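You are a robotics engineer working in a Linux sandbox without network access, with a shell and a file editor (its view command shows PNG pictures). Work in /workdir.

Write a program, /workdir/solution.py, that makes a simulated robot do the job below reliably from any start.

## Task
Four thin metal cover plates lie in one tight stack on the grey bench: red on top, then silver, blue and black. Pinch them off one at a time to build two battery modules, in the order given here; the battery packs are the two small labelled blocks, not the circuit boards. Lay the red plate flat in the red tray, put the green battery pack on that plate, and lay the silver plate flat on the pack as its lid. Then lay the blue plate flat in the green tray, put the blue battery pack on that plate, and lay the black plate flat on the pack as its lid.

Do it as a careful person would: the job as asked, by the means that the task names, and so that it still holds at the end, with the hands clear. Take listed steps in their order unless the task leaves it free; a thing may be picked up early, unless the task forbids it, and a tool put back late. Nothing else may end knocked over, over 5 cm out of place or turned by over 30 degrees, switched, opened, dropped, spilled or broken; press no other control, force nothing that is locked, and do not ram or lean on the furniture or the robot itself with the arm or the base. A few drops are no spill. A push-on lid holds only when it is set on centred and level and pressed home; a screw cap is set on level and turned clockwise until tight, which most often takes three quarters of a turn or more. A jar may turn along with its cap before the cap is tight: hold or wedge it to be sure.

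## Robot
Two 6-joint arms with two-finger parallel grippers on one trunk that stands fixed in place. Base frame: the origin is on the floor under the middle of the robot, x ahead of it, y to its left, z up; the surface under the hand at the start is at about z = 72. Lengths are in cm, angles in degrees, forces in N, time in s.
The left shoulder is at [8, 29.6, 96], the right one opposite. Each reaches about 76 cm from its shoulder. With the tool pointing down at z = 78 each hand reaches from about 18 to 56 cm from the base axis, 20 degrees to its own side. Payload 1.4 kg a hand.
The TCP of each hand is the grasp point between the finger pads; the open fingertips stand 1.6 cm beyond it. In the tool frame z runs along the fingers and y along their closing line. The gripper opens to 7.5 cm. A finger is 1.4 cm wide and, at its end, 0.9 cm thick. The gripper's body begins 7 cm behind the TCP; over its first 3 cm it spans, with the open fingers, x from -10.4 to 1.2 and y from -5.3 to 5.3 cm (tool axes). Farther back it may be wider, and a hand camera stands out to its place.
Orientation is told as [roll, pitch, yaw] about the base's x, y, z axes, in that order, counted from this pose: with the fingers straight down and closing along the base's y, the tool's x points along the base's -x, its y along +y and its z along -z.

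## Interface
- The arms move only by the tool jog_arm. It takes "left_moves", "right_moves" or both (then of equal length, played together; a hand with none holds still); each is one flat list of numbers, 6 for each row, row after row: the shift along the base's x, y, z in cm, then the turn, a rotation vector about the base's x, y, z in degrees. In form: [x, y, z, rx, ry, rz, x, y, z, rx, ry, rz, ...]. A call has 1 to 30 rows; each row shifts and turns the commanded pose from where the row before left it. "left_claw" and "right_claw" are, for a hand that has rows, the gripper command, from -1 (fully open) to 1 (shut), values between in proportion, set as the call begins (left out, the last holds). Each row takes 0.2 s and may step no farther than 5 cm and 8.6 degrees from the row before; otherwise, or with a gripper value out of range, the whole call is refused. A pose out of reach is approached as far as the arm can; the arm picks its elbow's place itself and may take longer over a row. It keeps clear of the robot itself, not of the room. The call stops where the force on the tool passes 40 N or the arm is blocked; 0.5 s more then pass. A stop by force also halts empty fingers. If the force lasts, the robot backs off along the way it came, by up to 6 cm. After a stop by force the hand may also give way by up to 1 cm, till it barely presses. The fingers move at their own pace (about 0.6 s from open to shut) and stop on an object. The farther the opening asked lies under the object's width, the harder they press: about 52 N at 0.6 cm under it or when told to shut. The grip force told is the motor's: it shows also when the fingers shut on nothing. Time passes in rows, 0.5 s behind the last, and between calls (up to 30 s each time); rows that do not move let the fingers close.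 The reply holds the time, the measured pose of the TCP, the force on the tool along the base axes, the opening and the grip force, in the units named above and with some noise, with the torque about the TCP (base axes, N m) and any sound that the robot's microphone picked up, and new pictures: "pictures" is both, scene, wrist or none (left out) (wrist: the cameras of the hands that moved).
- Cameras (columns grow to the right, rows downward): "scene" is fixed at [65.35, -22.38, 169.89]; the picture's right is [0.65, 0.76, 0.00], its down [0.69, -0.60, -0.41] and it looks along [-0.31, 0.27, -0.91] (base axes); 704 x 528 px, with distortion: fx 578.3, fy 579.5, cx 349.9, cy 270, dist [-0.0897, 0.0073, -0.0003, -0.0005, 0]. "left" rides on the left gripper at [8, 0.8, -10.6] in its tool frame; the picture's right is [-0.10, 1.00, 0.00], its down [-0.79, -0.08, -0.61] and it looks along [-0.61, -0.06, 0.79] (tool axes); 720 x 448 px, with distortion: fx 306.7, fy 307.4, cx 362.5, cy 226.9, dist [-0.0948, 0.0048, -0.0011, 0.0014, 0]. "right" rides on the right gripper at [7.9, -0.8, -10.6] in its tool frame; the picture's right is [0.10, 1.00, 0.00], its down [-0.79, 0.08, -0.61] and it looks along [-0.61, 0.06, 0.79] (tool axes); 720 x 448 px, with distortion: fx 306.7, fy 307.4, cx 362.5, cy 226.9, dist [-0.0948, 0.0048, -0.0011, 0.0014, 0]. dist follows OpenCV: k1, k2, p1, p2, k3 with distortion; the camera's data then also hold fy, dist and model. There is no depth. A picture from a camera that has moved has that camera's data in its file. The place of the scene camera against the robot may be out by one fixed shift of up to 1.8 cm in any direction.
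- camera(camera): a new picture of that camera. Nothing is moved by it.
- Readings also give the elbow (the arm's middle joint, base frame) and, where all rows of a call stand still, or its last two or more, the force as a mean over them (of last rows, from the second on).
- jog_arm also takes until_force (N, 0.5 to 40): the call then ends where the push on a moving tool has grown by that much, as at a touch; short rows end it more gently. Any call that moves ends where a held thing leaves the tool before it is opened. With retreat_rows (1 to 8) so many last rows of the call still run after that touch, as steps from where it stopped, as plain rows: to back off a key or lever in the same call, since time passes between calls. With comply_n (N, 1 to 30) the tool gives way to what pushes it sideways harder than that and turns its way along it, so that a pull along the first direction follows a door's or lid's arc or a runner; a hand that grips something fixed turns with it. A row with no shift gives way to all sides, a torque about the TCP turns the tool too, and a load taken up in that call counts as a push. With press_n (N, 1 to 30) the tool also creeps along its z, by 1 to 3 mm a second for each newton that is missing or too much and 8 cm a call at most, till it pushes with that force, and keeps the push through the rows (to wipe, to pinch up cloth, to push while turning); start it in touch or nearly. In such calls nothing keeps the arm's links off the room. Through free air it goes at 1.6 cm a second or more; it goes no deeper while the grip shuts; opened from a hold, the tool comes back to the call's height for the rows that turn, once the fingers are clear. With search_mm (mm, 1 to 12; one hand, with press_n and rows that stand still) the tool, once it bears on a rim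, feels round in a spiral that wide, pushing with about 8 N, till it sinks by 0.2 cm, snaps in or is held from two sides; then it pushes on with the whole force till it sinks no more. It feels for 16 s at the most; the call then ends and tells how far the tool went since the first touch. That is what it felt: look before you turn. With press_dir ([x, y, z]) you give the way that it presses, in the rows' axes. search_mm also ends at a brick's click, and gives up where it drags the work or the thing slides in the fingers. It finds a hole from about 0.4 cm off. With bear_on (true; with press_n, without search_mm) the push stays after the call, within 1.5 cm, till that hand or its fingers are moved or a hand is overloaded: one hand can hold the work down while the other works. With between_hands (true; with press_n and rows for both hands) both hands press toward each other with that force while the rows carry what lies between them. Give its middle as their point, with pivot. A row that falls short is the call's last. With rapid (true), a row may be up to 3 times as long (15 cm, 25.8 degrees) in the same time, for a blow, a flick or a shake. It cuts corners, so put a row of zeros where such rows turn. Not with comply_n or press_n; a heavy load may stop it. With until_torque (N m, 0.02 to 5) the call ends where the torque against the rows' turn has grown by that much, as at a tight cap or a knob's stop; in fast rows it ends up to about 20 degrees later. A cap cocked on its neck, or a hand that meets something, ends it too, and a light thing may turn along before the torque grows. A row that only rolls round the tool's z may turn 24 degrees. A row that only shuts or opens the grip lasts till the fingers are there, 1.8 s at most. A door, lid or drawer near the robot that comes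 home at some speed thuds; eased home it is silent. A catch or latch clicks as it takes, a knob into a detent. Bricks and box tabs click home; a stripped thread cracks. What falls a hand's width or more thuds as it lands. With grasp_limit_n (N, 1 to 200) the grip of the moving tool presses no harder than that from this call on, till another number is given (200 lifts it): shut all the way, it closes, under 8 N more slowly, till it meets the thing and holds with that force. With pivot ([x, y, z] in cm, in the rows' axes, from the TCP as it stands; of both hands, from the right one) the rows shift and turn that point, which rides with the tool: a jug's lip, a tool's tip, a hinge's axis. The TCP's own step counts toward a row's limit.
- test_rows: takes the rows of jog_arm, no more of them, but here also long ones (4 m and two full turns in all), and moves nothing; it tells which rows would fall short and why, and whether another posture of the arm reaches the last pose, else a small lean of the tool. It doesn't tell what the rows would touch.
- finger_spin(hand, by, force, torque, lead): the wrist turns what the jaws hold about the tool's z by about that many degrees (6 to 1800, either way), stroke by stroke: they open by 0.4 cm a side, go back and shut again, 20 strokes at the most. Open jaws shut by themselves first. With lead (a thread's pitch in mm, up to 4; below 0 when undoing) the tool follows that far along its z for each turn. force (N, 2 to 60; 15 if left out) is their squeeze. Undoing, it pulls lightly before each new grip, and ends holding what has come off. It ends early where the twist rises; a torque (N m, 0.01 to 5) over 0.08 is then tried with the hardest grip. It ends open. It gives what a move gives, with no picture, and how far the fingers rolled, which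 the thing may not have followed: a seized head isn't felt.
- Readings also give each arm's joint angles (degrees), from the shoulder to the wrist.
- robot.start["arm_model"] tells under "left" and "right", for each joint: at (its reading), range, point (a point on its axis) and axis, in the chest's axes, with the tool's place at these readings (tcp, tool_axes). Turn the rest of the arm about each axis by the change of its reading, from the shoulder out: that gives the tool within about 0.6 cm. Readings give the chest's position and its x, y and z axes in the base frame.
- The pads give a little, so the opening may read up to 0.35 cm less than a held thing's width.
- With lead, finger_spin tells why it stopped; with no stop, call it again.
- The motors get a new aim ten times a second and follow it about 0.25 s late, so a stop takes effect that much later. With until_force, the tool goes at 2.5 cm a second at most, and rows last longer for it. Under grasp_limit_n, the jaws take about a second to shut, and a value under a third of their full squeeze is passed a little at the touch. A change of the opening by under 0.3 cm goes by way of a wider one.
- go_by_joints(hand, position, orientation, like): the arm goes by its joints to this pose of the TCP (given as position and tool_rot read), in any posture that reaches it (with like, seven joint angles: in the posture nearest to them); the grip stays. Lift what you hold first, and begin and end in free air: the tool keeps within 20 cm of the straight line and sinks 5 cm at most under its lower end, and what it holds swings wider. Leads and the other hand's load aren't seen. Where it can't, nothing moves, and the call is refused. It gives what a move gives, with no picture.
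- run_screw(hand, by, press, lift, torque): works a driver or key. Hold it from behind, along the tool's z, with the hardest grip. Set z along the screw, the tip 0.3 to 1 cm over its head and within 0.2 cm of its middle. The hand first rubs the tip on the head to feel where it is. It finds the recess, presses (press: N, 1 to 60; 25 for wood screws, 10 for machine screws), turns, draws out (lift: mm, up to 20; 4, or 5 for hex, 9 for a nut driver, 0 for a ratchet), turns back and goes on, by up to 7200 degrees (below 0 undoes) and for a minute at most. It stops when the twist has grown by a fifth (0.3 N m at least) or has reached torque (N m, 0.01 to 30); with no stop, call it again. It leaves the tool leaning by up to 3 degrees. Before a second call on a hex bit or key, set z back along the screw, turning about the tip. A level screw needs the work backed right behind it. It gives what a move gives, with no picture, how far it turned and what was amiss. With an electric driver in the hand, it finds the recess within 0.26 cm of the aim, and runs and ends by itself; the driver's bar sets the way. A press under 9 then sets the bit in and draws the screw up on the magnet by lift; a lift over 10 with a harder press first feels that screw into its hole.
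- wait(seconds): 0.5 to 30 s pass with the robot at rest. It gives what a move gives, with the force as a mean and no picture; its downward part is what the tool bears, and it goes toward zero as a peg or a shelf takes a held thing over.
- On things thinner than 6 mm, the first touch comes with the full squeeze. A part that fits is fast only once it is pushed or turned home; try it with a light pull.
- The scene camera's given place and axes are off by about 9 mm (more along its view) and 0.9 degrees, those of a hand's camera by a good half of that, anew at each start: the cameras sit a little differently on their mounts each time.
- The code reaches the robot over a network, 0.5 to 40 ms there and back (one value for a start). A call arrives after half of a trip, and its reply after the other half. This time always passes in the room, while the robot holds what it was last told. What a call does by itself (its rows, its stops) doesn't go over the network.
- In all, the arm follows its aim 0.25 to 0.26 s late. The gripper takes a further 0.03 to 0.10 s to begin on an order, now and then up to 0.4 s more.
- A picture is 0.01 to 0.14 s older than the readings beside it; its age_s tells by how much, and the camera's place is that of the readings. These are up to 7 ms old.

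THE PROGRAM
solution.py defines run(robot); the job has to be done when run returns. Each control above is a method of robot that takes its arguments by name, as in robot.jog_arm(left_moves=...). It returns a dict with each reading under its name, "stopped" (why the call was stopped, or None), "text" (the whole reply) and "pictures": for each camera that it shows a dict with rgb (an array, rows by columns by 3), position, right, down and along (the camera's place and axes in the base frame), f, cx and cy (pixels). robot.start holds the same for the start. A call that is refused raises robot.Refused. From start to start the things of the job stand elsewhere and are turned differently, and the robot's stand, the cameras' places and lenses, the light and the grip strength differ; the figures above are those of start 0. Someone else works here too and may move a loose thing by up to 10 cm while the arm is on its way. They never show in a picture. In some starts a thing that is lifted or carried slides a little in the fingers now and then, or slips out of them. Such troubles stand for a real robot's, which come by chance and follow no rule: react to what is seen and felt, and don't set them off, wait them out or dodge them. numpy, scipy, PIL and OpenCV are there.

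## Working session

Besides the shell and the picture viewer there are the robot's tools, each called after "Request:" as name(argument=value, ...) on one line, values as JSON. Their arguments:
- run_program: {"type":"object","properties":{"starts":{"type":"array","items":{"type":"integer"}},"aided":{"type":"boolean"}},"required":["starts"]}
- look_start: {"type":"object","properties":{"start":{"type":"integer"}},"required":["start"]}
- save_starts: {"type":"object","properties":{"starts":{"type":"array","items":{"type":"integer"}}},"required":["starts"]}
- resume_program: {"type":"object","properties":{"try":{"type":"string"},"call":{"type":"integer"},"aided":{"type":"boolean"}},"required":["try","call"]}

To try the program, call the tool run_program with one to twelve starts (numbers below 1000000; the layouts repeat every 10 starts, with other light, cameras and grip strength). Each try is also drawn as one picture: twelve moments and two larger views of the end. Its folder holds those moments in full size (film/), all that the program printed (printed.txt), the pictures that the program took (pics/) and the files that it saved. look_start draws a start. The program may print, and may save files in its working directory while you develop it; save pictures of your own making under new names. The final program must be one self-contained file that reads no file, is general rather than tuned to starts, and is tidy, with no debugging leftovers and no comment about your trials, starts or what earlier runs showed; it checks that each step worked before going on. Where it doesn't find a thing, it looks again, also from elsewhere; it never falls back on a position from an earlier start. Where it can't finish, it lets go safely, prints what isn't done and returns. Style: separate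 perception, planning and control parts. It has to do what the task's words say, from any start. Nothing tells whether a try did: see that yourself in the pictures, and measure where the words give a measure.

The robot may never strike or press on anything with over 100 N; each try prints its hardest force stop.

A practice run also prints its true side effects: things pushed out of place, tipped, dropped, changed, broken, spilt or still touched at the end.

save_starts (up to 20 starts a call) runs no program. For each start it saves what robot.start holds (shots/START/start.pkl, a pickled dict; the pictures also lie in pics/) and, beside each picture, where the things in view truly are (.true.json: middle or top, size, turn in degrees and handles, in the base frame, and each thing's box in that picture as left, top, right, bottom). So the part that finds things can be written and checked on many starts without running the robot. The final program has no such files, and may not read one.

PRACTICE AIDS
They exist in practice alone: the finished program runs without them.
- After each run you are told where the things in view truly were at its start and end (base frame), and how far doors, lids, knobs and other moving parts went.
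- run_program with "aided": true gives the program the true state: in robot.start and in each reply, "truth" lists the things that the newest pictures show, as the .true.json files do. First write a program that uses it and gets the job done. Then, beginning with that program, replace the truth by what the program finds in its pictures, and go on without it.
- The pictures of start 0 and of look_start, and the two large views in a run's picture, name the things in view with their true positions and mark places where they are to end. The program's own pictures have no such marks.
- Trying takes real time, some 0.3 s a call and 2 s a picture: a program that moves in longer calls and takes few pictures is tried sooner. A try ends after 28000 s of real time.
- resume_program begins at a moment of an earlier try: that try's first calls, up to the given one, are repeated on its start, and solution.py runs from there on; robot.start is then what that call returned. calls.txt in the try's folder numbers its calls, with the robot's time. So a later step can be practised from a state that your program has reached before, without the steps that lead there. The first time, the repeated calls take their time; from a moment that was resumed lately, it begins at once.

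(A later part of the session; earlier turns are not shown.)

```bash
cd /workdir; cat src/00_head.py src/10_geometry.py src/20_views.py
```

```text
"""Builds two battery modules from a tight stack of four thin cover plates.

Perception fits the outlines of the known things to the pictures and, from the same fits,
calibrates the soft arms and the cameras. Planning chooses grips, places and routes that the arms
reach. Control moves an arm against its joint friction. The job does each step, looks whether it
worked, and redoes what did not. Lengths are in cm, angles in degrees, forces in N.
"""

from collections import Counter, defaultdict
from contextlib import suppress
from copy import copy
from dataclasses import dataclass, replace
from itertools import compress, product

import cv2
import numpy as np
from scipy.linalg import block_diag
from scipy.spatial.transform import Rotation

SIDES = ("left", "right")
BENCH_Z = 72.0
BENCH_AREA = np.array([[20.0, 76.0], [-48.0, 52.0]])
CARRY_Z = BENCH_Z + 4.4
TIP_BEYOND_TCP = 1.6
TIP_EDGE = 0.25
FULL_OPENING = 7.5
PINCH_DEPTH = 0.1
TRAY_FLOOR = 0.4
TRAY_INSIDE = (18.8, 11.8)


class Setback(Exception):
    """A step did not work; the job looks again and retries."""


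class Lost(Exception):
    """A thing was not found, so the job cannot go on."""


# ---------------------------------------------------------------------------
# Geometry
# ---------------------------------------------------------------------------

def rotation(vector):
    """Matrix of a rotation vector in degrees."""
    return cv2.Rodrigues(np.radians(np.asarray(vector, float)))[0]


def rotation_vector(matrix):
    """Rotation vector, in degrees, of a matrix."""
    return Rotation.from_matrix(matrix).as_rotvec(degrees=True)


def attitude(yaw, lean=0.0, roll=0.0):
    """Axes turned by yaw, with the fingers leaning forward and the closing line rolled."""
    return rotation([0, 0, yaw]) @ rotation([0, -lean, 0]) @ rotation([roll, 0, 0])


def wrapped(angle, period=360.0):
    return (angle + period / 2) % period - period / 2


def skew(v):
    return np.array([[0, -v[2], v[1]], [v[2], 0, -v[0]], [-v[1], v[0], 0]])


def nearest_rotation(matrix):
    left, _, right = np.linalg.svd(matrix)
    return left @ right


def twist_transfer(offset):
    """Maps a small twist (cm, degrees) at one point to the same motion at a point that far away."""
    matrix = np.eye(6)
    matrix[:3, 3:] = -np.radians(skew(offset))
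    return matrix


def twist_axes(R):
    """Maps a twist given in the axes R to the axes that R is given in."""
    return np.kron(np.eye(2), R)


class Pose:
    """A rigid placement. Things have x along their length and z up; a hand has its origin between
    the fingertips, y along the closing line and z from the fingertips toward the wrist."""

    def __init__(self, p=(0.0, 0.0, 0.0), R=None):
        self.p = np.array(p, float)
        self.R = np.eye(3) if R is None else R

    @classmethod
    def level(cls, x, y, z, yaw):
        return cls([x, y, z], attitude(yaw))

    @classmethod
    def of_twist(cls, twist):
        return cls(twist[:3], rotation(twist[3:]))

    def __matmul__(self, other):
        if isinstance(other, Pose):
            return Pose(self.p + self.R @ other.p, self.R @ other.R)
        return np.asarray(other, float) @ self.R.T + self.p

    @property
    def inverse(self):
        return Pose(-self.R.T @ self.p, self.R.T)

    @property
    def twist(self):
        return np.r_[self.p, rotation_vector(self.R)]

    @property
    def yaw(self):
        return np.degrees(np.arctan2(self.R[1, 0], self.R[0, 0]))

    @property
    def tilt(self):
        return np.degrees(np.arccos(np.clip(self.R[2, 2], -1, 1)))

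    def shifted(self, shift):
        return Pose(self.p + shift, self.R)

    def raised(self, height):
        return self.shifted([0, 0, height])

    def turned(self, angle):
        """The same placement turned about its own z axis."""
        return Pose(self.p, self.R @ attitude(angle))

    def step_to(self, other):
        """Shift and turn, in the outer axes, that lead from this placement to the other."""
        return np.r_[other.p - self.p, rotation_vector(other.R @ self.R.T)]

    def distance(self, other):
        """Distance as seen from above."""
        return np.linalg.norm(self.p[:2] - other.p[:2])


class Chain:
    """The nominal kinematics of one arm: it swings, bends in three joints, rolls and spins."""

    MOVING = [0, 1, 3, 4, 5, 6]
    SQUARE = np.array([0.0, 0.0, 90.0, 90.0, 90.0, 0.0])
    TOOL_IN_HAND = Pose([0, 0, TIP_BEYOND_TCP], np.diag([-1.0, 1.0, -1.0]))

    def __init__(self, start, side):
        model = start["arm_model"][side]
        chest = Pose(start["chest position"], nearest_rotation(np.transpose(start["chest axes"])))
        tool = chest @ Pose(model["tcp"], nearest_rotation(np.transpose(model["tool_axes"])))
        axes = np.array(model["axis"])[self.MOVING] @ chest.R.T
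        self.side = side
        self.limits = np.array(model["range"])[self.MOVING]
        self.hand, self.axes, self.points = self.bend(
            tool @ self.TOOL_IN_HAND.inverse, axes / np.linalg.norm(axes, axis=1, keepdims=True),
            chest @ np.array(model["point"])[self.MOVING], self.SQUARE - np.array(model["at"])[self.MOVING])
        self.wrist = np.r_[self.points[5, :2], self.points[4, 2]]

    @staticmethod
    def bend(hand, axes, points, angles):
        """The hand, the joints' axes and points on them, after the joints have turned by these angles."""
        link, new_axes, new_points = Pose(), [], []
        for axis, point, angle in zip(axes, points, angles):
            new_axes.append(link.R @ axis)
            new_points.append(link @ point)
            turn = rotation(axis * angle)
            link = link @ Pose(point - turn @ point, turn)
        return link @ hand, np.array(new_axes), np.array(new_points)

    def forward(self, joints):
        """The hand, and the twist that one degree of each joint gives it."""
        hand, axes, points = self.bend(self.hand, self.axes, self.points, joints - self.SQUARE)
        return hand, np.vstack([np.radians(np.cross(axes, hand.p - points)).T, axes.T])

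    def inverse(self, hand):
        """The joint angles, elbow up, that put the hand there; None if the arm is too short."""
        wrist = hand @ (self.hand.inverse @ self.wrist) - self.points[0]
        swing = np.degrees(np.arctan2(wrist[1], wrist[0]))
        pitch, roll, spin = Rotation.from_matrix(attitude(-swing) @ hand.R).as_euler("YXZ", degrees=True)
        links = np.diff(np.vstack([self.points[:4], self.wrist]), axis=0)
        mount, upper, fore, last = links[:, 0] + 1j * links[:, 2]
        goal = np.hypot(*wrist[:2]) + 1j * wrist[2] - mount - last * np.exp(-1j * np.radians(pitch))
        cosine = (abs(goal) ** 2 - abs(upper) ** 2 - abs(fore) ** 2) / (2 * abs(upper * fore))
        if abs(cosine) > 1:
            return None
        elbow = np.angle(fore / upper) + np.arccos(cosine)
        shoulder, elbow = np.degrees([np.angle((upper + fore * np.exp(-1j * elbow)) / goal), elbow])
        angles = np.array([swing, shoulder, elbow, pitch - shoulder - elbow, roll, spin])
        return self.SQUARE + angles * np.sign(self.axes.sum(1))

    def read_hand(self, reading):
        roll, pitch, yaw = reading[self.side + "_tool_rot"]
        R = attitude(yaw, -pitch, roll)
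        return Pose(reading[self.side + "_position"] - TIP_BEYOND_TCP * R[:, 2], R)

    def read_joints(self, reading):
        """The joint angles, sharpened by the finer reading of the tool's position."""
        joints = np.array(reading[self.side + "_joint angles"])[self.MOVING]
        hand, jacobian = self.forward(joints)
        weight = np.array([6.0, 6.0, 6.0, 1.0, 1.0, 1.0])
        system = np.vstack([jacobian * weight[:, None], np.eye(6)])
        error = np.r_[hand.step_to(self.read_hand(reading)) * weight, np.zeros(6)]
        return joints + np.linalg.lstsq(system, error, rcond=None)[0]


# ---------------------------------------------------------------------------
# Perception: pictures
# ---------------------------------------------------------------------------

LEAST_CHROMA = {"red": 0.3, "green": 0.15, "blue": 0.24}
GREYS = {"silver": (0.25, 9.0), "black": (-1.0, 0.62)}


class View:
    """One picture with its lens, and the calibration's best guess of where it was taken from."""

    def __init__(self, camera, picture, joints=None):
        self.camera, self.joints = camera, joints
        self.focal = np.array([picture["f"], picture.get("fy", picture["f"])])
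        self.centre = np.array([picture["cx"], picture["cy"]])
        self.distortion = np.array(picture.get("dist", np.zeros(5)), float)
        self.pose = reported_pose(picture)
        self.doubt = np.zeros((6, 6))
        self.image = picture["rgb"].astype(np.float32)
        self.hidden = np.zeros(self.image.shape[:2], np.uint8)
        self.image /= bench_grey(self.image, self.colours(self.project(level_grid(BENCH_AREA, 1.0, BENCH_Z))))

    def pixels(self, local):
        """Pixels of points given in the camera's axes; far outside the picture where not in view."""
        depth = np.maximum(local[..., 2], 1e-3)
        x, y = local[..., 0] / depth, local[..., 1] / depth
        r2 = x * x + y * y
        k1, k2, p1, p2, k3 = self.distortion
        radial = 1 + r2 * (k1 + r2 * (k2 + r2 * k3))
        bent = np.stack([x * radial + 2 * p1 * x * y + p2 * (r2 + 2 * x * x),
                         y * radial + 2 * p2 * x * y + p1 * (r2 + 2 * y * y)], -1)
        return np.where((r2 < 3.5)[..., None], bent * self.focal + self.centre, -1e4)

    def project(self, points):
        return self.pixels(self.pose.inverse @ points)

    def doubt_at(self, pose):
        """Covariance, in its own axes, that the camera's uncertainty lends to a thing's pose."""
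        transfer = twist_axes(pose.R.T) @ twist_transfer(pose.p - self.pose.p)
        return transfer @ self.doubt @ transfer.T

    def behind(self, solids, margin):
        """A copy of the view that these convex solids, widened by a margin in pixels, block."""
        view = copy(self)
        view.hidden = self.hidden.copy()
        for corners in solids:
            local = self.pose.inverse @ corners
            if local[:, 2].max() > 0:
                local[:, 2] = np.maximum(local[:, 2], 0.56 * np.linalg.norm(local[:, :2], axis=1) + 1e-3)
                hull = cv2.convexHull(np.round(self.pixels(local)).astype(np.int32))
                cv2.fillConvexPoly(view.hidden, hull, 1)
                cv2.polylines(view.hidden, [hull], True, 1, 2 * int(margin) + 1)
        return view

    def colours(self, pixels):
        """Colours at a grid of pixels; not a number outside the picture and where it is blocked."""
        where = pixels.astype(np.float32)
        colours = cv2.remap(self.image, where, None, cv2.INTER_LINEAR, borderValue=(np.nan,) * 3)
        colours[cv2.remap(self.hidden, where, None, cv2.INTER_NEAREST) > 0] = np.nan
        return colours


def reported_pose(picture):
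    axes = np.transpose([picture["right"], picture["down"], picture["along"]])
    return Pose(picture["position"], nearest_rotation(axes))


def level_grid(area, spacing, height):
    """Rows and columns of points that cover an area at this height."""
    xs, ys = np.meshgrid(*(np.arange(low, high, spacing) for low, high in area))
    return np.dstack([xs, ys, np.full(xs.shape, height)])


def bench_grey(image, samples):
    """The colour that the well lit bench has in an image, given samples of which most show the bench."""
    samples = np.vstack([samples[np.isfinite(samples[..., 0])], np.zeros(3)]) + 1
    cast = np.median(samples / samples.mean(1, keepdims=True), axis=0)
    colours = image[::5, ::5].reshape(-1, 3) / cast
    light = colours.mean(1)
    greys = light[(np.ptp(colours, axis=1) < 0.25 * light) & (light > np.percentile(light, 60))]
    return cast * max(np.median(greys if len(greys) else light), 1)


def chroma(colours, name):
    red, green, blue = np.moveaxis(colours, -1, 0)
    if name == "red":
        return red - np.maximum(green, blue)
    if name == "green":
        return green - np.maximum(np.maximum(red, 2.5 * red - 1.5 * blue), 1.4 * blue - 0.4 * green)
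    return blue - np.maximum(red, 2 * green - blue)


def purity(colours, name):
    """Above 1 where the colours pass as the named one."""
    light = colours.mean(-1)
    if name in GREYS:
        darkest, lightest = GREYS[name]
        neutral = 2 - np.ptp(colours, axis=-1) / (0.25 * light + 0.05)
        return np.minimum(neutral, 1 + 5 * np.minimum(light - darkest, lightest - light))
    return chroma(colours, name) / (LEAST_CHROMA[name] * (light + 0.06))


def hand_solids(opening):
    """Corners, in the hand's axes, of the two fingers and the gripper's body."""
    finger = np.array([[-0.4, 0, 0], [0.25, 0, 0], [-0.4, 0.3, 0], [0.8, 0, 1.6], [-0.5, 0.7, 2.4],
                       [2.6, 0, 8.0], [-1.3, 0, 7.0], [-1.3, 2.0, 6.4], [-0.6, 2.0, 8.6]])
    finger[:, 1] += opening / 2
    body = np.array(list(product((-0.6, 4.0), (-4.0, 4.0), (7.9, 11.0))))
    return [finger, finger * [1, -1, 1], body]
```

```bash
cd /workdir; cat src/30_outlines.py src/40_calibration.py
```

```text
# ---------------------------------------------------------------------------
# Perception: finding a thing in a picture and fitting its outline
# ---------------------------------------------------------------------------

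def ring(length, width, radius, height, middle=(0.0, 0.0)):
    """Corners of a level rectangle with rounded corners."""
    angles = np.radians(np.linspace(0, 90, 4) + np.arange(0, 360, 90)[:, None])
    x = np.array([[1], [-1], [-1], [1]]) * (length / 2 - radius) + radius * np.cos(angles)
    y = np.array([[1], [1], [-1], [-1]]) * (width / 2 - radius) + radius * np.sin(angles)
    return np.c_[x.ravel() + middle[0], y.ravel() + middle[1], np.full(x.size, height)]


class Profiles:
    """Colours along lines that cross an outline from within, in steps of half a pixel."""

    PADDING = 5

    def __init__(self, view, pixels, normals, reach):
        steps = np.arange(-2 * (reach + self.PADDING), 2 * (reach + self.PADDING) + 1) / 2
        self.colours = view.colours(pixels[:, None] + normals[:, None] * steps[:, None])
        self.offsets = self.at(steps[None], 0)[0]

    def at(self, values, shift):
        """For each place on the lines, the value that many pixels farther out."""
        first = int(2 * (self.PADDING + shift))
        return values[:, first:values.shape[1] - 4 * self.PADDING + first]

    def drop(self, values):
        return self.at(values, -1) - self.at(values, 1)


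def colour_edge(profiles, colour):
    """Strength of the edge at which a colour ends, and where such an edge is plausible."""
    values, pure = chroma(profiles.colours, colour), purity(profiles.colours, colour)
    plausible = (profiles.at(pure, -3) > 1) & (profiles.at(values, 3) < 0.35 * profiles.at(values, -3))
    return profiles.drop(values), plausible & (profiles.drop(values) > 0.025)


def body_edge(profiles, colour):
    """The same, but without a say where the colour goes on beyond the outline."""
    strength, plausible = colour_edge(profiles, colour)
    goes_on = (purity(profiles.colours, colour) > 1).mean(1) > 0.8
    return np.where(goes_on[:, None] & ~plausible.any(1, keepdims=True), np.nan, strength), plausible


def label_edge(profiles, colour):
    """The same for the edge of a dark label or seam on a coloured ground."""
    values, pure = chroma(profiles.colours, colour), purity(profiles.colours, colour)
    plausible = (profiles.at(pure, 2) > 1) & (profiles.at(values, -2) < 0.5 * profiles.at(values, 2))
    return -profiles.drop(values), plausible & (profiles.drop(values) < -0.02)


def face_edge(profiles, colour):
    """The same for the first sharp change, of whatever colour, at which a plate's smooth face ends."""
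    colours = sum(np.roll(profiles.colours, shift, 0) for shift in (-1, 0, 1)) / 3
    change = np.linalg.norm(np.roll(colours, -2, 1) - np.roll(colours, 2, 1), axis=2)
    step, roughness = profiles.at(change, 0), np.maximum(profiles.at(change, -3), profiles.at(change, -4))
    plausible = (profiles.at(purity(colours, colour), -3) > 1) & (step > 2 * roughness + 0.04)
    return step, plausible & (step >= profiles.at(change, -0.5)) & (step >= profiles.at(change, 0.5))


@dataclass(frozen=True, eq=False)
class Shape:
    """A kind of thing: the convex contours that show, the turns that change its look, and how wide
    the fingers open for it."""

    name: str
    size: tuple
    contours: tuple
    opening: float = FULL_OPENING
    turns: tuple = (0,)

    @property
    def body(self):
        length, width, height = self.size
        return np.vstack([ring(length, width, 0.05, 0.0), ring(length, width, 0.05, height)])

    def lowest_corner(self, pose):
        corners = pose @ self.body
        return corners[corners[:, 2].argmin()]

    def footprint(self, margin=0.0, spacing=0.3):
        """A grid of points on the underside."""
        xs, ys = (np.linspace(-extent / 2 - margin, extent / 2 + margin, int(extent / spacing) + 2)
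                  for extent in self.size[:2])
        return np.array(list(product(xs, ys, [0.0])))


TRAY = Shape("tray", (20.0, 13.0, 2.5),
             ((np.vstack([ring(19.67, 12.67, 0.9, 0.0), ring(20.0, 13.0, 1.0, 2.2)]), colour_edge),))
PACK = Shape("pack", (7.0, 3.8, 2.2),
             ((np.vstack([ring(6.9, 3.7, 0.3, 0.65), ring(6.9, 3.7, 0.3, 2.05)]), body_edge),
              (ring(4.35, 2.8, 0.02, 2.2, (0.6, 0)), label_edge)), opening=6.4, turns=(0, 180))
PACK_ON_SIDE = Shape("pack", (7.0, 2.2, 3.8),
                     ((ring(6.7, 1.5, 0.2, 3.75, (0, 0.27)), body_edge),
                      (ring(6.0, 0.4, 0.02, 3.8, (0, -0.68)), label_edge)), opening=4.4, turns=(0, 180))
PLATE = Shape("plate", (8.0, 5.0, 0.2), ((ring(7.7, 4.75, 0.05, 0.2), face_edge),), opening=6.2)
GREY_RIM = 0.16


def outline(view, pose, corners, spacing=3.0):
    """Evenly spaced points on the outline of a convex solid: in its own axes, as pixels, and normals."""
    local = view.pose.inverse @ pose @ corners
    if local[:, 2].min() < 1:
        return np.zeros((0, 3)), np.zeros((0, 2)), np.zeros((0, 2))
    flat = local[:, :2] / local[:, 2:]
    first = cv2.convexHull(flat.astype(np.float32), returnPoints=False)[:, 0]
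    last = np.roll(first, -1)
    ends = np.r_[0, np.cumsum(np.linalg.norm(flat[first] - flat[last], axis=1))]
    count = int(np.clip(ends[-1] * view.focal[0] / spacing, 40, 200))
    along = np.interp((np.arange(count) + 0.5) / count * ends[-1], ends, np.arange(len(ends)))
    first, last, share = first[along.astype(int)], last[along.astype(int)], along % 1
    share = share * local[first, 2] / (share * local[first, 2] + (1 - share) * local[last, 2])
    runs = corners[last] - corners[first]
    points = corners[first] + share[:, None] * runs
    pixels = view.project(pose @ points)
    tangents = view.project(pose @ (points + 1e-3 * runs)) - pixels
    tangents /= np.linalg.norm(tangents, axis=1, keepdims=True) + 1e-12
    return points, pixels, np.c_[tangents[:, 1], -tangents[:, 0]]


def find_edges(view, pixels, normals, cue, colour, reach):
    """How far out along each normal the edge lies (not a number if nowhere), and which are in view."""
    profiles = Profiles(view, pixels, normals, reach)
    strength, plausible = cue(profiles, colour)
    score = np.where(plausible, np.sqrt(np.abs(strength)), 0) * np.exp(-0.5 * (profiles.offsets / reach) ** 2)
    rows = np.arange(len(pixels))
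    best = np.clip(np.nan_to_num(score).argmax(1), 1, len(profiles.offsets) - 2)
    before, peak, after = (strength[rows, best + step] for step in (-1, 0, 1))
    fraction = np.clip(0.5 * (after - before) / np.maximum(2 * peak - before - after, 1e-6), -1, 1)
    offsets = np.where(score[rows, best] > 0, profiles.offsets[best] + fraction / 2, np.nan)
    return offsets, np.isfinite(strength[:, np.abs(profiles.offsets) <= 2]).all(1)


def share_in_view(view, shape, pose):
    """The share of a thing's outline that nothing would hide."""
    pixels = outline(view, pose, shape.contours[0][0])[1]
    return np.isfinite(view.colours(pixels[None])[0, :, 0]).mean() if len(pixels) else 0.0


@dataclass
class Sighting:
    """A fitted outline. For a twist t of the pose, |matrix @ t - misfit| tells how ill it would fit."""

    pose: Pose
    in_camera: Pose
    matrix: np.ndarray
    misfit: np.ndarray
    visible: float
    support: float
    surprise: float


def fit_outline(view, shape, colour, guess, covariance, sigmas=2):
    """Moves a guessed pose, as far as its covariance allows, until the contours lie on the edges.
    The edge of a grey face may show on either side of the plate's bare rim."""
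    prior = np.linalg.inv(covariance)
    twist, ceiling = np.zeros(6), 45
    rim = GREY_RIM * view.focal[0] / np.linalg.norm(guess.p - view.pose.p) if colour in GREYS else 0.0
    for _ in range(8):
        pose = guess @ Pose.of_twist(twist)
        slopes, offsets, visible = [], [], []
        for corners, cue in shape.contours:
            points, pixels, normals = outline(view, pose, corners)
            if not len(points):
                return None
            moved = [view.project(pose @ Pose.of_twist(step) @ points) for step in 0.01 * np.eye(6)]
            slopes.append(np.einsum("knc,nc->nk", (moved - pixels) / 0.01, normals))
            spread = np.sqrt(np.median(np.einsum("nk,kl,nl->n", slopes[-1], covariance, slopes[-1])))
            reach = int(np.clip(sigmas * spread, 3, ceiling))
            found, seen = find_edges(view, pixels + rim / 2 * normals, normals, cue, colour, reach + int(rim / 2))
            offsets.append(found)
            visible.append(seen)
        slopes, offsets, visible = np.vstack(slopes), np.concatenate(offsets), np.concatenate(visible)
        found = np.isfinite(offsets)
        if found.sum() < 12:
            return None
        slopes, offsets, step = slopes[found], offsets[found], np.zeros(6)
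        scale = max(0.5, reach / 4)
        for _ in range(5):
            on_rim = np.clip(offsets - slopes @ step, -rim / 2, rim / 2) * 0.85
            weights = 24 / len(found) / (scale ** 2 + (offsets - on_rim - slopes @ step) ** 2)
            step = np.linalg.solve(slopes.T * weights @ slopes + prior,
                                   slopes.T * weights @ (offsets - on_rim) - prior @ twist)
        twist += step
        ceiling = max(3, int(0.62 * reach))
    pose, misfit = guess @ Pose.of_twist(twist), offsets - on_rim - slopes @ step
    blur_bias = np.r_[np.sqrt(weights), 1 / (0.4 + rim / 2)]
    system = np.vstack([np.c_[slopes, misfit] * np.sqrt(weights)[:, None], np.zeros(7)])
    reduced = np.linalg.qr(np.c_[blur_bias, system], mode="r")[1:7, 1:]
    support = np.count_nonzero((np.abs(misfit) < 1.3) & visible[found]) / max(visible.sum(), 1)
    return Sighting(pose, view.pose.inverse @ pose, reduced[:, :6], reduced[:, 6],
                    visible.mean(), support, twist @ prior @ twist)


def box(x, y, length, width):
    return (np.abs(x) < length / 2) & (np.abs(y) < width / 2)


def patterns(shape, x, y):
    """Weights, over a top view of the shape, for its colour, for edges along y, and for any edge."""
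    length, width, _ = shape.size
    inside = box(x, y, length - 0.5, width - 0.5)
    around = box(x, y, length + 2.4, width + 2.4) & ~box(x, y, length + 0.8, width + 0.8)
    parts = [[(0.6, inside), (-0.4, around)]]
    if shape is PACK:
        parts = [[(0.45, inside & ~box(x, y, 4.6, 3.0)), (-0.3, box(x, y, 3.4, 2.4)), (-0.25, around)]]
    if shape is PLATE:
        ends = box(np.abs(x) - length / 2 + 0.1, y, 0.5, width - 0.8)
        sides = box(x, np.abs(y) - width / 2 + 0.1, length - 0.8, 0.5)
        face = box(x, y, length - 1.6, width - 1.6)
        parts = [[(0.4, inside), (-0.1, around)], [(0.3, ends), (-0.3, sides)], [(-0.3, face)]]
    return [sum(weight * region / region.sum() for weight, region in part).astype(np.float32) for part in parts]


def edge_map(colours):
    """Sharp edges as complex numbers of a size up to 1, whose angle is twice that of the edge's normal."""
    smooth = cv2.GaussianBlur(colours, (3, 3), 0)
    gradients = cv2.Sobel(smooth, -1, 1, 0) + 1j * cv2.Sobel(smooth, -1, 0, 1)
    squares = np.nan_to_num((gradients ** 2).sum(2) / 64)
    squares = cv2.blur(squares.real, (5, 5)) + 1j * cv2.blur(squares.imag, (5, 5))
    return squares / (np.abs(squares) + 0.035 ** 2)


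def search(view, shape, colour, height, area, count):
    """Scores and poses at which a level thing at that height is likeliest to be, within an area."""
    cell = 0.5 if shape is TRAY else 0.24
    half = int((np.hypot(*shape.size[:2]) / 2 + 2) / cell)
    grid = level_grid(area + [-half * cell, half * cell], cell / 2, height + 0.8 * shape.size[2])
    colours = view.colours(view.project(grid))
    match = np.nan_to_num(np.clip(2 * (purity(colours, colour) - 1), -1, 1))[::2, ::2]
    edges = edge_map(colours)[::2, ::2]
    u, v = np.meshgrid(*[np.arange(-half, half + 1) * cell] * 2)
    yaws, scores = np.arange(0, 180, 7.5), []
    for turn in np.exp(-1j * np.radians(yaws)):
        local = (u + 1j * v) * turn
        features = match, (edges * turn ** 2).real, np.abs(edges)
        scores.append(sum(cv2.filter2D(feature.astype(np.float32), -1, weights)
                          for feature, weights in zip(features, patterns(shape, local.real, local.imag))))
    scores, grid = np.array(scores)[:, half:-half, half:-half], grid[::2, ::2][half:-half, half:-half]
    found = []
    for _ in range(count):
        yaw, row, column = best = np.unravel_index(scores.argmax(), scores.shape)
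        if scores[best] > 0.25:
            found.append((scores[best], Pose.level(*grid[row, column, :2], height, yaws[yaw])))
        scores[:, np.linalg.norm(grid - grid[row, column], axis=2) < 0.5 * shape.size[1]] = 0
    return found


# ---------------------------------------------------------------------------
# Perception: calibrating the arms and cameras from the fitted outlines
# ---------------------------------------------------------------------------

class Unknowns:
    """A block of errors to be estimated, with the covariance that they have beforehand."""

    def __init__(self, covariance):
        self.covariance, self.information = covariance, np.linalg.inv(covariance)
        self.errors = np.zeros(len(covariance))
        self.index = None


class Landmark(Unknowns):
    """The pose of a thing for as long as it stays put."""

    def __init__(self, anchor, covariance):
        super().__init__(covariance)
        self.anchor = anchor

    @property
    def pose(self):
        return self.anchor @ Pose.of_twist(self.errors)


class SceneCameraModel(Unknowns):
    def __init__(self, picture):
        super().__init__(np.diag([1.0, 1.0, 1.0, 0.8, 0.8, 0.8]) ** 2)
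        self.nominal = reported_pose(picture)

    def camera(self, _joints):
        """The camera's pose, and the twist that each error gives it."""
        return self.nominal @ Pose.of_twist(self.errors), twist_axes(self.nominal.R)


class ArmModel(Unknowns):
    """Where a hand and its camera truly are: the joints are offset and sag, the mounts are off."""

    JOINTS, STAND, MOUNT = slice(0, 9), slice(9, 15), slice(15, 21)

    def __init__(self, start, side):
        offsets, sag = [1.0, 1.5, 1.5, 4.0, 1.5, 3.0], [0.6, 0.6, 0.6]
        stand, mount = [2.0, 1.0, 1.0, 1.2, 1.2, 1.2], [0.3, 0.3, 0.3, 0.35, 0.35, 0.35]
        super().__init__(np.diag(offsets + sag + stand + mount) ** 2)
        self.chain = Chain(start, side)
        self.shoulder = Pose(self.chain.points[0])
        self.nominal_mount = self.chain.read_hand(start).inverse @ reported_pose(start["pictures"][side])

    @property
    def stand(self):
        return self.shoulder @ Pose.of_twist(self.errors[self.STAND]) @ self.shoulder.inverse

    @property
    def mount(self):
        return self.nominal_mount @ Pose.of_twist(self.errors[self.MOUNT])

    def deflection(self, joints):
        """Maps the joints' errors to the angles by which the joints stand off their readings."""
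        levers = self.chain.forward(joints)[1][2]
        return np.c_[np.eye(6), np.diag(levers)[:, 1:4]]

    def hand(self, joints):
        return self.stand @ self.chain.forward(joints + self.deflection(joints) @ self.errors[self.JOINTS])[0]

    def camera(self, joints):
        """The camera's pose, and the twist that each error gives it."""
        deflection, stand = self.deflection(joints), self.stand
        hand, jacobian = self.chain.forward(joints + deflection @ self.errors[self.JOINTS])
        hand = stand @ hand
        camera = hand @ self.mount
        by_joints = twist_transfer(camera.p - hand.p) @ twist_axes(stand.R) @ jacobian @ deflection
        return camera, np.c_[by_joints, twist_transfer(camera.p - self.shoulder.p), twist_axes(camera.R)]

    def joints_for(self, hand):
        """The joint readings at which the hand is truly there; None if the arm is too short."""
        angles = self.chain.inverse(self.stand.inverse @ hand)
        if angles is None:
            return None
        unsagged = angles - self.errors[:6]
        return angles - self.deflection(unsagged) @ self.errors[self.JOINTS]


@dataclass
class Observation:
    model: Unknowns
    joints: np.ndarray
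    landmark: Landmark
    in_camera: Pose
    matrix: np.ndarray
    misfit: np.ndarray


class Calibration:
    """A robust least-squares estimate of all camera, arm and landmark errors from all sightings."""

    PLAY = np.diag([0.06, 0.06, 0.06, 0.15, 0.15, 0.15]) ** 2

    def __init__(self, start):
        self.blocks, self.observations, self.covariance = [], [], np.zeros((0, 0))
        self.models = {side: self.include(ArmModel(start, side)) for side in SIDES}
        self.models["scene"] = self.include(SceneCameraModel(start["pictures"]["scene"]))

    def include(self, block):
        block.index = len(self.covariance) + np.arange(len(block.errors))
        self.blocks.append(block)
        self.covariance = block_diag(self.covariance, block.covariance)
        return block

    def place(self, view):
        """Gives a view the present estimate of its camera's pose."""
        model = self.models[view.camera]
        view.pose, jacobian = model.camera(view.joints)
        view.doubt = jacobian @ self.covariance[np.ix_(model.index, model.index)] @ jacobian.T + self.PLAY

    @staticmethod
    def leverage(camera, pose):
        """Maps a twist of the camera to the twist by which a thing seems to move."""
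        return -twist_axes(pose.R.T) @ twist_transfer(pose.p - camera.p)

    def linearise(self, model, joints, landmark):
        """The landmark's pose in the camera's axes, its change with the errors, and their indices."""
        camera, jacobian = model.camera(joints)
        pose = landmark.pose
        slopes = np.c_[self.leverage(camera, pose) @ jacobian, np.eye(6)]
        return camera.inverse @ pose, slopes, np.r_[model.index, landmark.index]

    def doubt(self, view, landmark):
        """Covariance of the pose in which the landmark should show in this view."""
        _, slopes, index = self.linearise(self.models[view.camera], view.joints, landmark)
        leverage = self.leverage(view.pose, landmark.pose)
        return slopes @ self.covariance[np.ix_(index, index)] @ slopes.T + leverage @ self.PLAY @ leverage.T

    def add(self, view, landmark, sighting):
        play = sighting.matrix @ self.leverage(view.pose, sighting.pose)
        whiten = np.linalg.inv(np.linalg.cholesky(np.eye(6) + play @ self.PLAY @ play.T))
        self.observations.append(Observation(self.models[view.camera], view.joints, landmark,
                                             sighting.in_camera, whiten @ sighting.matrix,
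                                             whiten @ sighting.misfit))
        self.improve(trusted=self.observations[-1])
        self.improve()
        self.place(view)

    def improve(self, trusted=None):
        """One Gauss-Newton step in which ill-fitting observations, but for a trusted one, count little."""
        information = block_diag(*(block.information for block in self.blocks))
        gradient = information @ np.concatenate([block.errors for block in self.blocks])
        for seen in self.observations:
            in_camera, slopes, index = self.linearise(seen.model, seen.joints, seen.landmark)
            residual = seen.matrix @ (seen.in_camera.inverse @ in_camera).twist - seen.misfit
            slopes = seen.matrix @ slopes
            weight = 1 if seen is trusted else 1 / (1 + residual @ residual / 12)
            information[np.ix_(index, index)] += weight * slopes.T @ slopes
            gradient[index] += weight * slopes.T @ residual
        self.covariance = np.linalg.inv(information)
        step = self.covariance @ gradient
        for block in self.blocks:
            block.errors = block.errors - step[block.index]
```

```bash
cd /workdir; cat src/50_world.py
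```

```text
# ---------------------------------------------------------------------------
# Perception: what lies where
# ---------------------------------------------------------------------------

def area_around(points, margin):
    """The part of the bench within a margin of these points."""
    places = np.clip(np.reshape(points, (-1, 3))[:, :2], *BENCH_AREA.T)
    return np.clip([places.min(0) - margin, places.max(0) + margin], *BENCH_AREA.T).T


def overlap(first, second):
    return np.clip(first.T, *second.T).T


class Thing:
    """A tray, pack or plate. It can only lie on things of a lower layer, which were there before it."""

    def __init__(self, colour, shape, layer, stacked_on=()):
        self.colour, self.shape, self.layer, self.stacked_on = colour, shape, layer, stacked_on
        self.shapes, self.landmark, self.whereabouts = [shape], None, BENCH_AREA

    def __str__(self):
        return f"the {self.colour} {self.shape.name}"

    @property
    def known(self):
        return self.whereabouts is None

    @property
    def pose(self):
        """Its origin is the middle of its underside."""
        return self.landmark.pose

    def taken_as(self, shape):
        """A stand-in for the thing lying another way up."""
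        stand_in = copy(self)
        stand_in.shape = shape
        return stand_in

    def heights(self, points):
        """Height of its upper side over or under these points; that of the bench where it is not."""
        pose, (length, width, height) = self.pose, self.shape.size
        local = pose.inverse @ points
        climb = (height - local[..., 2]) / pose.R[2, 2]
        x, y, _ = np.moveaxis(local + climb[..., None] * pose.R[2], -1, 0)
        heights = np.where(box(x, y, length, width), points[..., 2] + climb, BENCH_Z)
        return np.where(box(x, y, *TRAY_INSIDE), BENCH_Z + TRAY_FLOOR, heights) if self.shape is TRAY else heights

    def lies_over(self, other):
        points = self.pose @ self.shape.footprint(-0.3, spacing=0.8)
        return self.layer > other.layer and (other.heights(points) > BENCH_Z).any()

    def walls_between(self, first, second):
        """Corners of those walls of this tray that have the two points on different sides."""
        walls = []
        for axis, sign in product((0, 1), (-1, 1)):
            beyond = sign * (self.pose.inverse @ [first, second])[:, axis] - TRAY_INSIDE[axis] / 2
            if beyond.prod() < 0:
                wall = TRAY.body
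                wall[:, axis] = sign * np.maximum(sign * wall[:, axis], TRAY_INSIDE[axis] / 2)
                walls.append(self.pose @ wall)
        return walls


def ground(points, things):
    """Height, at these points, of the bench and of these things on it."""
    return np.max([np.full(points.shape[:-1], BENCH_Z)] + [thing.heights(points) for thing in things], axis=0)


@dataclass
class Finding:
    """A pose that explains a picture, how well it does, and whether it takes a stack to lie beneath."""

    merit: float
    pose: Pose
    sighting: Sighting
    stacked: bool


class World:
    """The things of the job as last seen, and the ground that they make for one another."""

    FLAT = np.array([20.0, 20.0, 0.03, 0.2, 0.2, 60.0])
    TILTED = np.array([20.0, 20.0, 0.07, 8.0, 8.0, 60.0])
    NEARBY = np.array([0.4, 0.4, np.inf, np.inf, np.inf, 4.0])
    SLOPES = np.array(list(product(np.arange(-5, 6) * 0.15, repeat=2)))
    NUDGES = [Pose(attitude(heading) @ [1.3, 0, 0]).turned(turn)
              for heading, turn in product(range(0, 360, 60), (-10, 10))]

    def __init__(self, start):
        self.calibration = Calibration(start)
        self.trays = {colour: Thing(colour, TRAY, 0) for colour in ("red", "green")}
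        self.packs = {colour: Thing(colour, PACK, 1) for colour in ("green", "blue")}
        self.plates = {}
        for layer, colour in enumerate(("black", "blue", "silver", "red"), 2):
            self.plates[colour] = Thing(colour, PLATE, layer, list(self.plates.values()))
        self.things = [*self.trays.values(), *self.packs.values(), *self.plates.values()]

    @property
    def known(self):
        return [thing for thing in self.things if thing.known]

    def load(self, thing):
        """What lies on or in the thing."""
        return [other for other in self.known if other.lies_over(thing)]

    def plate_under(self, thing):
        """The topmost plate that the thing lies on, if any."""
        return max((plate for plate in self.plates.values() if plate.known and thing.lies_over(plate)),
                   key=lambda plate: plate.layer, default=None)

    def beneath(self, thing):
        """All that the thing could lie on."""
        return [other for other in self.known if other.layer < thing.layer]

    def around(self, thing):
        """All that stays where it is when the thing is cleared and moved."""
        return [other for other in self.known if other is not thing and not (thing.known and other.lies_over(thing))]

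    def is_borne(self, thing, pose, play):
        """Whether the thing, at this pose, keeps out of the ground and has something under its upper half."""
        inner, outer = (pose @ thing.shape.footprint(margin) for margin in (-0.6, 0.3))
        upper = outer[outer[:, 2] > pose.p[2] - 0.05]
        gaps = [(points[:, 2] - ground(points, self.beneath(thing))).min() for points in (inner, upper)]
        return gaps[0] > -play and gaps[1] < play

    def rest(self, thing, pose):
        """How the thing comes to lie on the ground, with its middle and heading as in this pose."""
        level, grid = Pose.level(*pose.p[:2], BENCH_Z, pose.yaw), thing.shape.footprint(-0.3)
        under, slope = ground(level @ grid, self.beneath(thing)), np.zeros(2)
        for scale in (1, 0.2, 0.04):
            slopes = slope + scale * self.SLOPES
            heights = (under - slopes @ grid[:, :2].T).max(1)
            best = np.argmin(heights + 0.15 * np.linalg.norm(slopes, axis=1))
            slope = slopes[best]
        pitch, roll = np.degrees(np.arctan([slope[0], slope[1] / np.hypot(1, slope[0])]))
        return Pose([*pose.p[:2], heights[best]], attitude(pose.yaw, pitch, roll))

    def firm_spots(self, thing, pose):
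        """Points of the thing's top, in its axes, on which a finger can press without tipping it."""
        grid = thing.shape.footprint(-0.3)
        points = self.rest(thing, pose) @ grid
        gaps = points[:, 2] - ground(points, self.beneath(thing))
        hull = cv2.convexHull(grid[gaps < gaps.min() + 0.08, :2].astype(np.float32))
        firm = [cv2.pointPolygonTest(hull, (x, y), True) > 0.45 for x, y, _ in grid]
        return grid[firm] + [0, 0, thing.shape.size[2]]

    def in_place(self, thing, under):
        """Whether the thing lies flat within a tray, or flat and square on another thing."""
        offset = under.pose.inverse @ thing.pose
        if under.shape is TRAY:
            x, y, _ = (offset @ ring(thing.shape.size[0], thing.shape.size[1] + 1.8, 0.05, 0)).T
            placed, height = box(x, y, *TRAY_INSIDE).all(), TRAY_FLOOR
        else:
            placed = np.linalg.norm(offset.p[:2]) < 0.7 and abs(wrapped(offset.yaw, 180)) < 8
            height = under.shape.size[2]
        return placed and offset.tilt < 3 and abs(offset.p[2] - height) < 0.17 and thing.shape is not PACK_ON_SIDE

    def leeway(self, thing, pose, nearby):
        """Covariance of a pose in which the thing lies flat, or leans with its lowest corner on the ground."""
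        if pose.tilt < 3:
            return np.diag(np.minimum(self.FLAT, nearby)) ** 2
        transfer = twist_axes(pose.R.T) @ twist_transfer(pose.p - thing.shape.lowest_corner(pose))
        return transfer @ np.diag(np.minimum(self.TILTED, nearby)) ** 2 @ transfer.T

    def put(self, thing, pose, nearby=NEARBY):
        """Takes the thing to be about at this pose."""
        thing.landmark = self.calibration.include(Landmark(pose, self.leeway(thing, pose, nearby)))
        thing.whereabouts = None

    def stack_up(self, plates, pose):
        """Takes the plates to lie on one another on the bench, square beneath this pose."""
        for level, plate in enumerate(plates):
            self.put(plate, Pose.level(*pose.p[:2], BENCH_Z + level * PLATE.size[2], pose.yaw))

    def lift(self, thing):
        """Takes the thing off the ground; wherever it comes down, it is on top, and a pack may tumble."""
        self.stack_up([plate for plate in thing.stacked_on if plate.known and thing.lies_over(plate)], thing.pose)
        thing.whereabouts = area_around(thing.pose.p, 8)
        thing.landmark, thing.stacked_on = None, ()
        thing.layer = 1 + max(other.layer for other in self.things)
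        thing.shapes = [PACK, PACK_ON_SIDE] if thing.shape is PACK else thing.shapes

    def unblocked(self, view, thing, pose):
        """The view without what may hide the thing at this pose."""
        solids = [other.pose @ other.shape.body for other in self.known if other.layer > thing.layer]
        if thing.shape is not TRAY and pose.p[2] < BENCH_Z + 0.9:
            solids += [wall for tray in self.trays.values() if tray.known and tray.pose.distance(pose) < 18
                       for wall in tray.walls_between(view.pose.p, pose.p)]
        return view.behind(solids, 2)

    def track(self, view, thing, demands=((2, 0.66), (5, 0.75))):
        """Fits the thing where it is expected; tells whether it is there, or None if that is out of view."""
        clear = self.unblocked(view, thing, thing.pose)
        if share_in_view(clear, thing.shape, thing.pose) < 0.3:
            return None
        doubt = self.calibration.doubt(view, thing.landmark)
        for sigmas, least_support in demands:
            seen = fit_outline(clear, thing.shape, thing.colour, thing.pose, doubt, sigmas)
            if seen and seen.support > least_support and seen.surprise < 25:
                self.calibration.add(view, thing.landmark, seen)
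                return True
        return False

    def fit(self, view, thing, guess, stacked):
        """Fits the thing as it could lie, on the ground or on its stack, while it looks as in the guess."""
        ray = guess.p - view.pose.p
        height = BENCH_Z + PLATE.size[2] * len(thing.stacked_on) if stacked else self.rest(thing, guess).p[2]
        start = guess.shifted(ray * (height - guess.p[2]) / ray[2])
        start = start if stacked else self.rest(thing, start)
        doubt = view.doubt_at(start) + self.leeway(thing, start, 1.5 * self.NEARBY)
        seen = fit_outline(self.unblocked(view, thing, start), thing.shape, thing.colour, start, doubt)
        if seen is None or seen.visible < 0.45:
            return None
        tilted = start.tilt >= 3
        pose = seen.pose if tilted else Pose(seen.pose.p, start.R).turned(seen.pose.yaw - start.yaw)
        pose = pose.raised(thing.shape.lowest_corner(start)[2] - thing.shape.lowest_corner(pose)[2])
        if not stacked and not self.is_borne(thing, pose, play=0.6 if tilted else 0.15):
            return None
        for other in self.plates.values():
            alike = {other.colour, thing.colour} == set(GREYS)
            if alike and other.known and other.pose.distance(pose) < 2 and not self.load(other):
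                return None
        return Finding(seen.support * seen.visible ** 0.3 + 0.05 * stacked - 0.06 * tilted, pose, seen, stacked)

    def best_fit(self, view, thing, guesses):
        ways = product(guesses, thing.shape.turns, {False, bool(thing.stacked_on)})
        findings = [self.fit(view, thing, guess.turned(turn), stacked) for guess, turn, stacked in ways]
        return max(filter(None, findings), key=lambda finding: finding.merit, default=None)

    def likeliest(self, view, thing, area):
        """The best finding, within an area of the view, of the thing lying flat or leaning."""
        levels = BENCH_Z + np.array([0.0] if thing.shape is TRAY else [0.3, 1.4, 2.6])
        scored = [found for level in levels for found in search(view, thing.shape, thing.colour, level, area, 3)]
        guesses = [pose for _, pose in sorted(scored, key=lambda found: -found[0])]
        best = self.best_fit(view, thing, guesses)
        if thing.shape is TRAY or best and best.merit > 0.8 and best.pose.tilt < 3:
            return best
        return self.best_fit(view, thing, guesses + [guess @ nudge for guess in guesses[:3] for nudge in self.NUDGES])

    def seek(self, view, thing, area):
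        """Searches an area of the view for the thing, any way up that it may be; tells whether it is found."""
        for shape in thing.shapes:
            best = self.likeliest(view, thing.taken_as(shape), area)
            if best and best.merit > (0.72 if thing.known else 0.68 if shape is PACK_ON_SIDE else 0.62):
                thing.shape = shape
                self.relocate(thing, best)
                self.calibration.add(view, thing.landmark, best.sighting)
                return True
        return False

    def relocate(self, thing, finding):
        """Puts the thing where it was found: a tray with its contents, a plate with its stack."""
        pose = finding.pose
        if thing.shape is TRAY and thing.landmark:
            move = pose.turned(180 * round((thing.pose.yaw - pose.yaw) / 180)) @ thing.pose.inverse
            for other in self.load(thing):
                self.put(other, move @ other.pose)
        if finding.stacked and not all(plate.known and plate.pose.distance(pose) < 2.5 for plate in thing.stacked_on):
            self.stack_up(thing.stacked_on, pose)
        self.put(thing, pose, nearby=np.inf)

    def update(self, view, thing):
        """Tells whether the thing may be hidden, or shows: where it was, around there, or faintly where it was."""
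        return (self.track(view, thing) is not False or self.seek(view, thing, area_around(thing.pose.p, 13))
                or self.track(view, thing, demands=[(2, 0.42)]))

    def review(self, view, thing):
        """Looks for the packs and plates next to a thing, which it may have shifted, and under it."""
        neighbours = [other for other in self.around(thing)
                      if other.shape is not TRAY and other.pose.distance(thing.pose) < 10]
        for other in sorted(neighbours, key=lambda other: -other.layer):
            above = [plate for plate in self.known if other in plate.stacked_on]
            tracked = self.track(view, other)
            if (tracked is False or above and not tracked) and self.seek(view, other, area_around(other.pose.p, 7)):
                for plate in above:
                    if plate.pose.distance(other.pose) > 1:
                        plate.stacked_on = ()
                        self.put(plate, self.rest(plate, plate.pose))

    def watch_trays(self, view, hand):
        """Updates the trays near the hand; one that should be in plain view but is not counts as lost."""
        for tray in self.trays.values():
            if tray.known and tray.pose.distance(hand) < 24 and self.track(view, tray) is False:
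                in_plain_view = share_in_view(view, TRAY, tray.pose) > 0.6
                if not self.seek(view, tray, area_around(tray.pose.p, 13)) and in_plain_view:
                    tray.whereabouts = area_around(tray.pose.p, 11)

    def face_shows(self, view, plate):
        """Whether what is in view of the plate's face has its colour."""
        colours = view.colours(view.project(plate.pose @ plate.shape.footprint(-0.4))[None])[0]
        colours = colours[np.isfinite(colours[:, 0])]
        return len(colours) < 10 or np.mean(purity(colours, plate.colour) > 1) > 0.3

    def clutter(self, view):
        """A test of whether the view shows, at points of the bench, anything but it and the known things."""
        clear = view.behind([thing.pose @ thing.shape.body for thing in self.known], 5)

        def cluttered(points):
            pixels = view.project(points * [1, 1, 0] + [0, 0, BENCH_Z])[None]
            if np.isnan(view.colours(pixels)).any() or points[:, 0].min() < BENCH_AREA[0, 0] + 3:
                return True
            colours = clear.colours(pixels)[0]
            colours = np.vstack([colours[np.isfinite(colours[:, 0])], np.ones(3)])
            usual = np.median(colours, axis=0).clip(0.65)
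            foreign = (np.abs(colours - usual).max(1) > 0.3) | (purity(colours, "silver") < 1)
            return foreign.sum() > 0.015 * len(points)

        return cluttered
```

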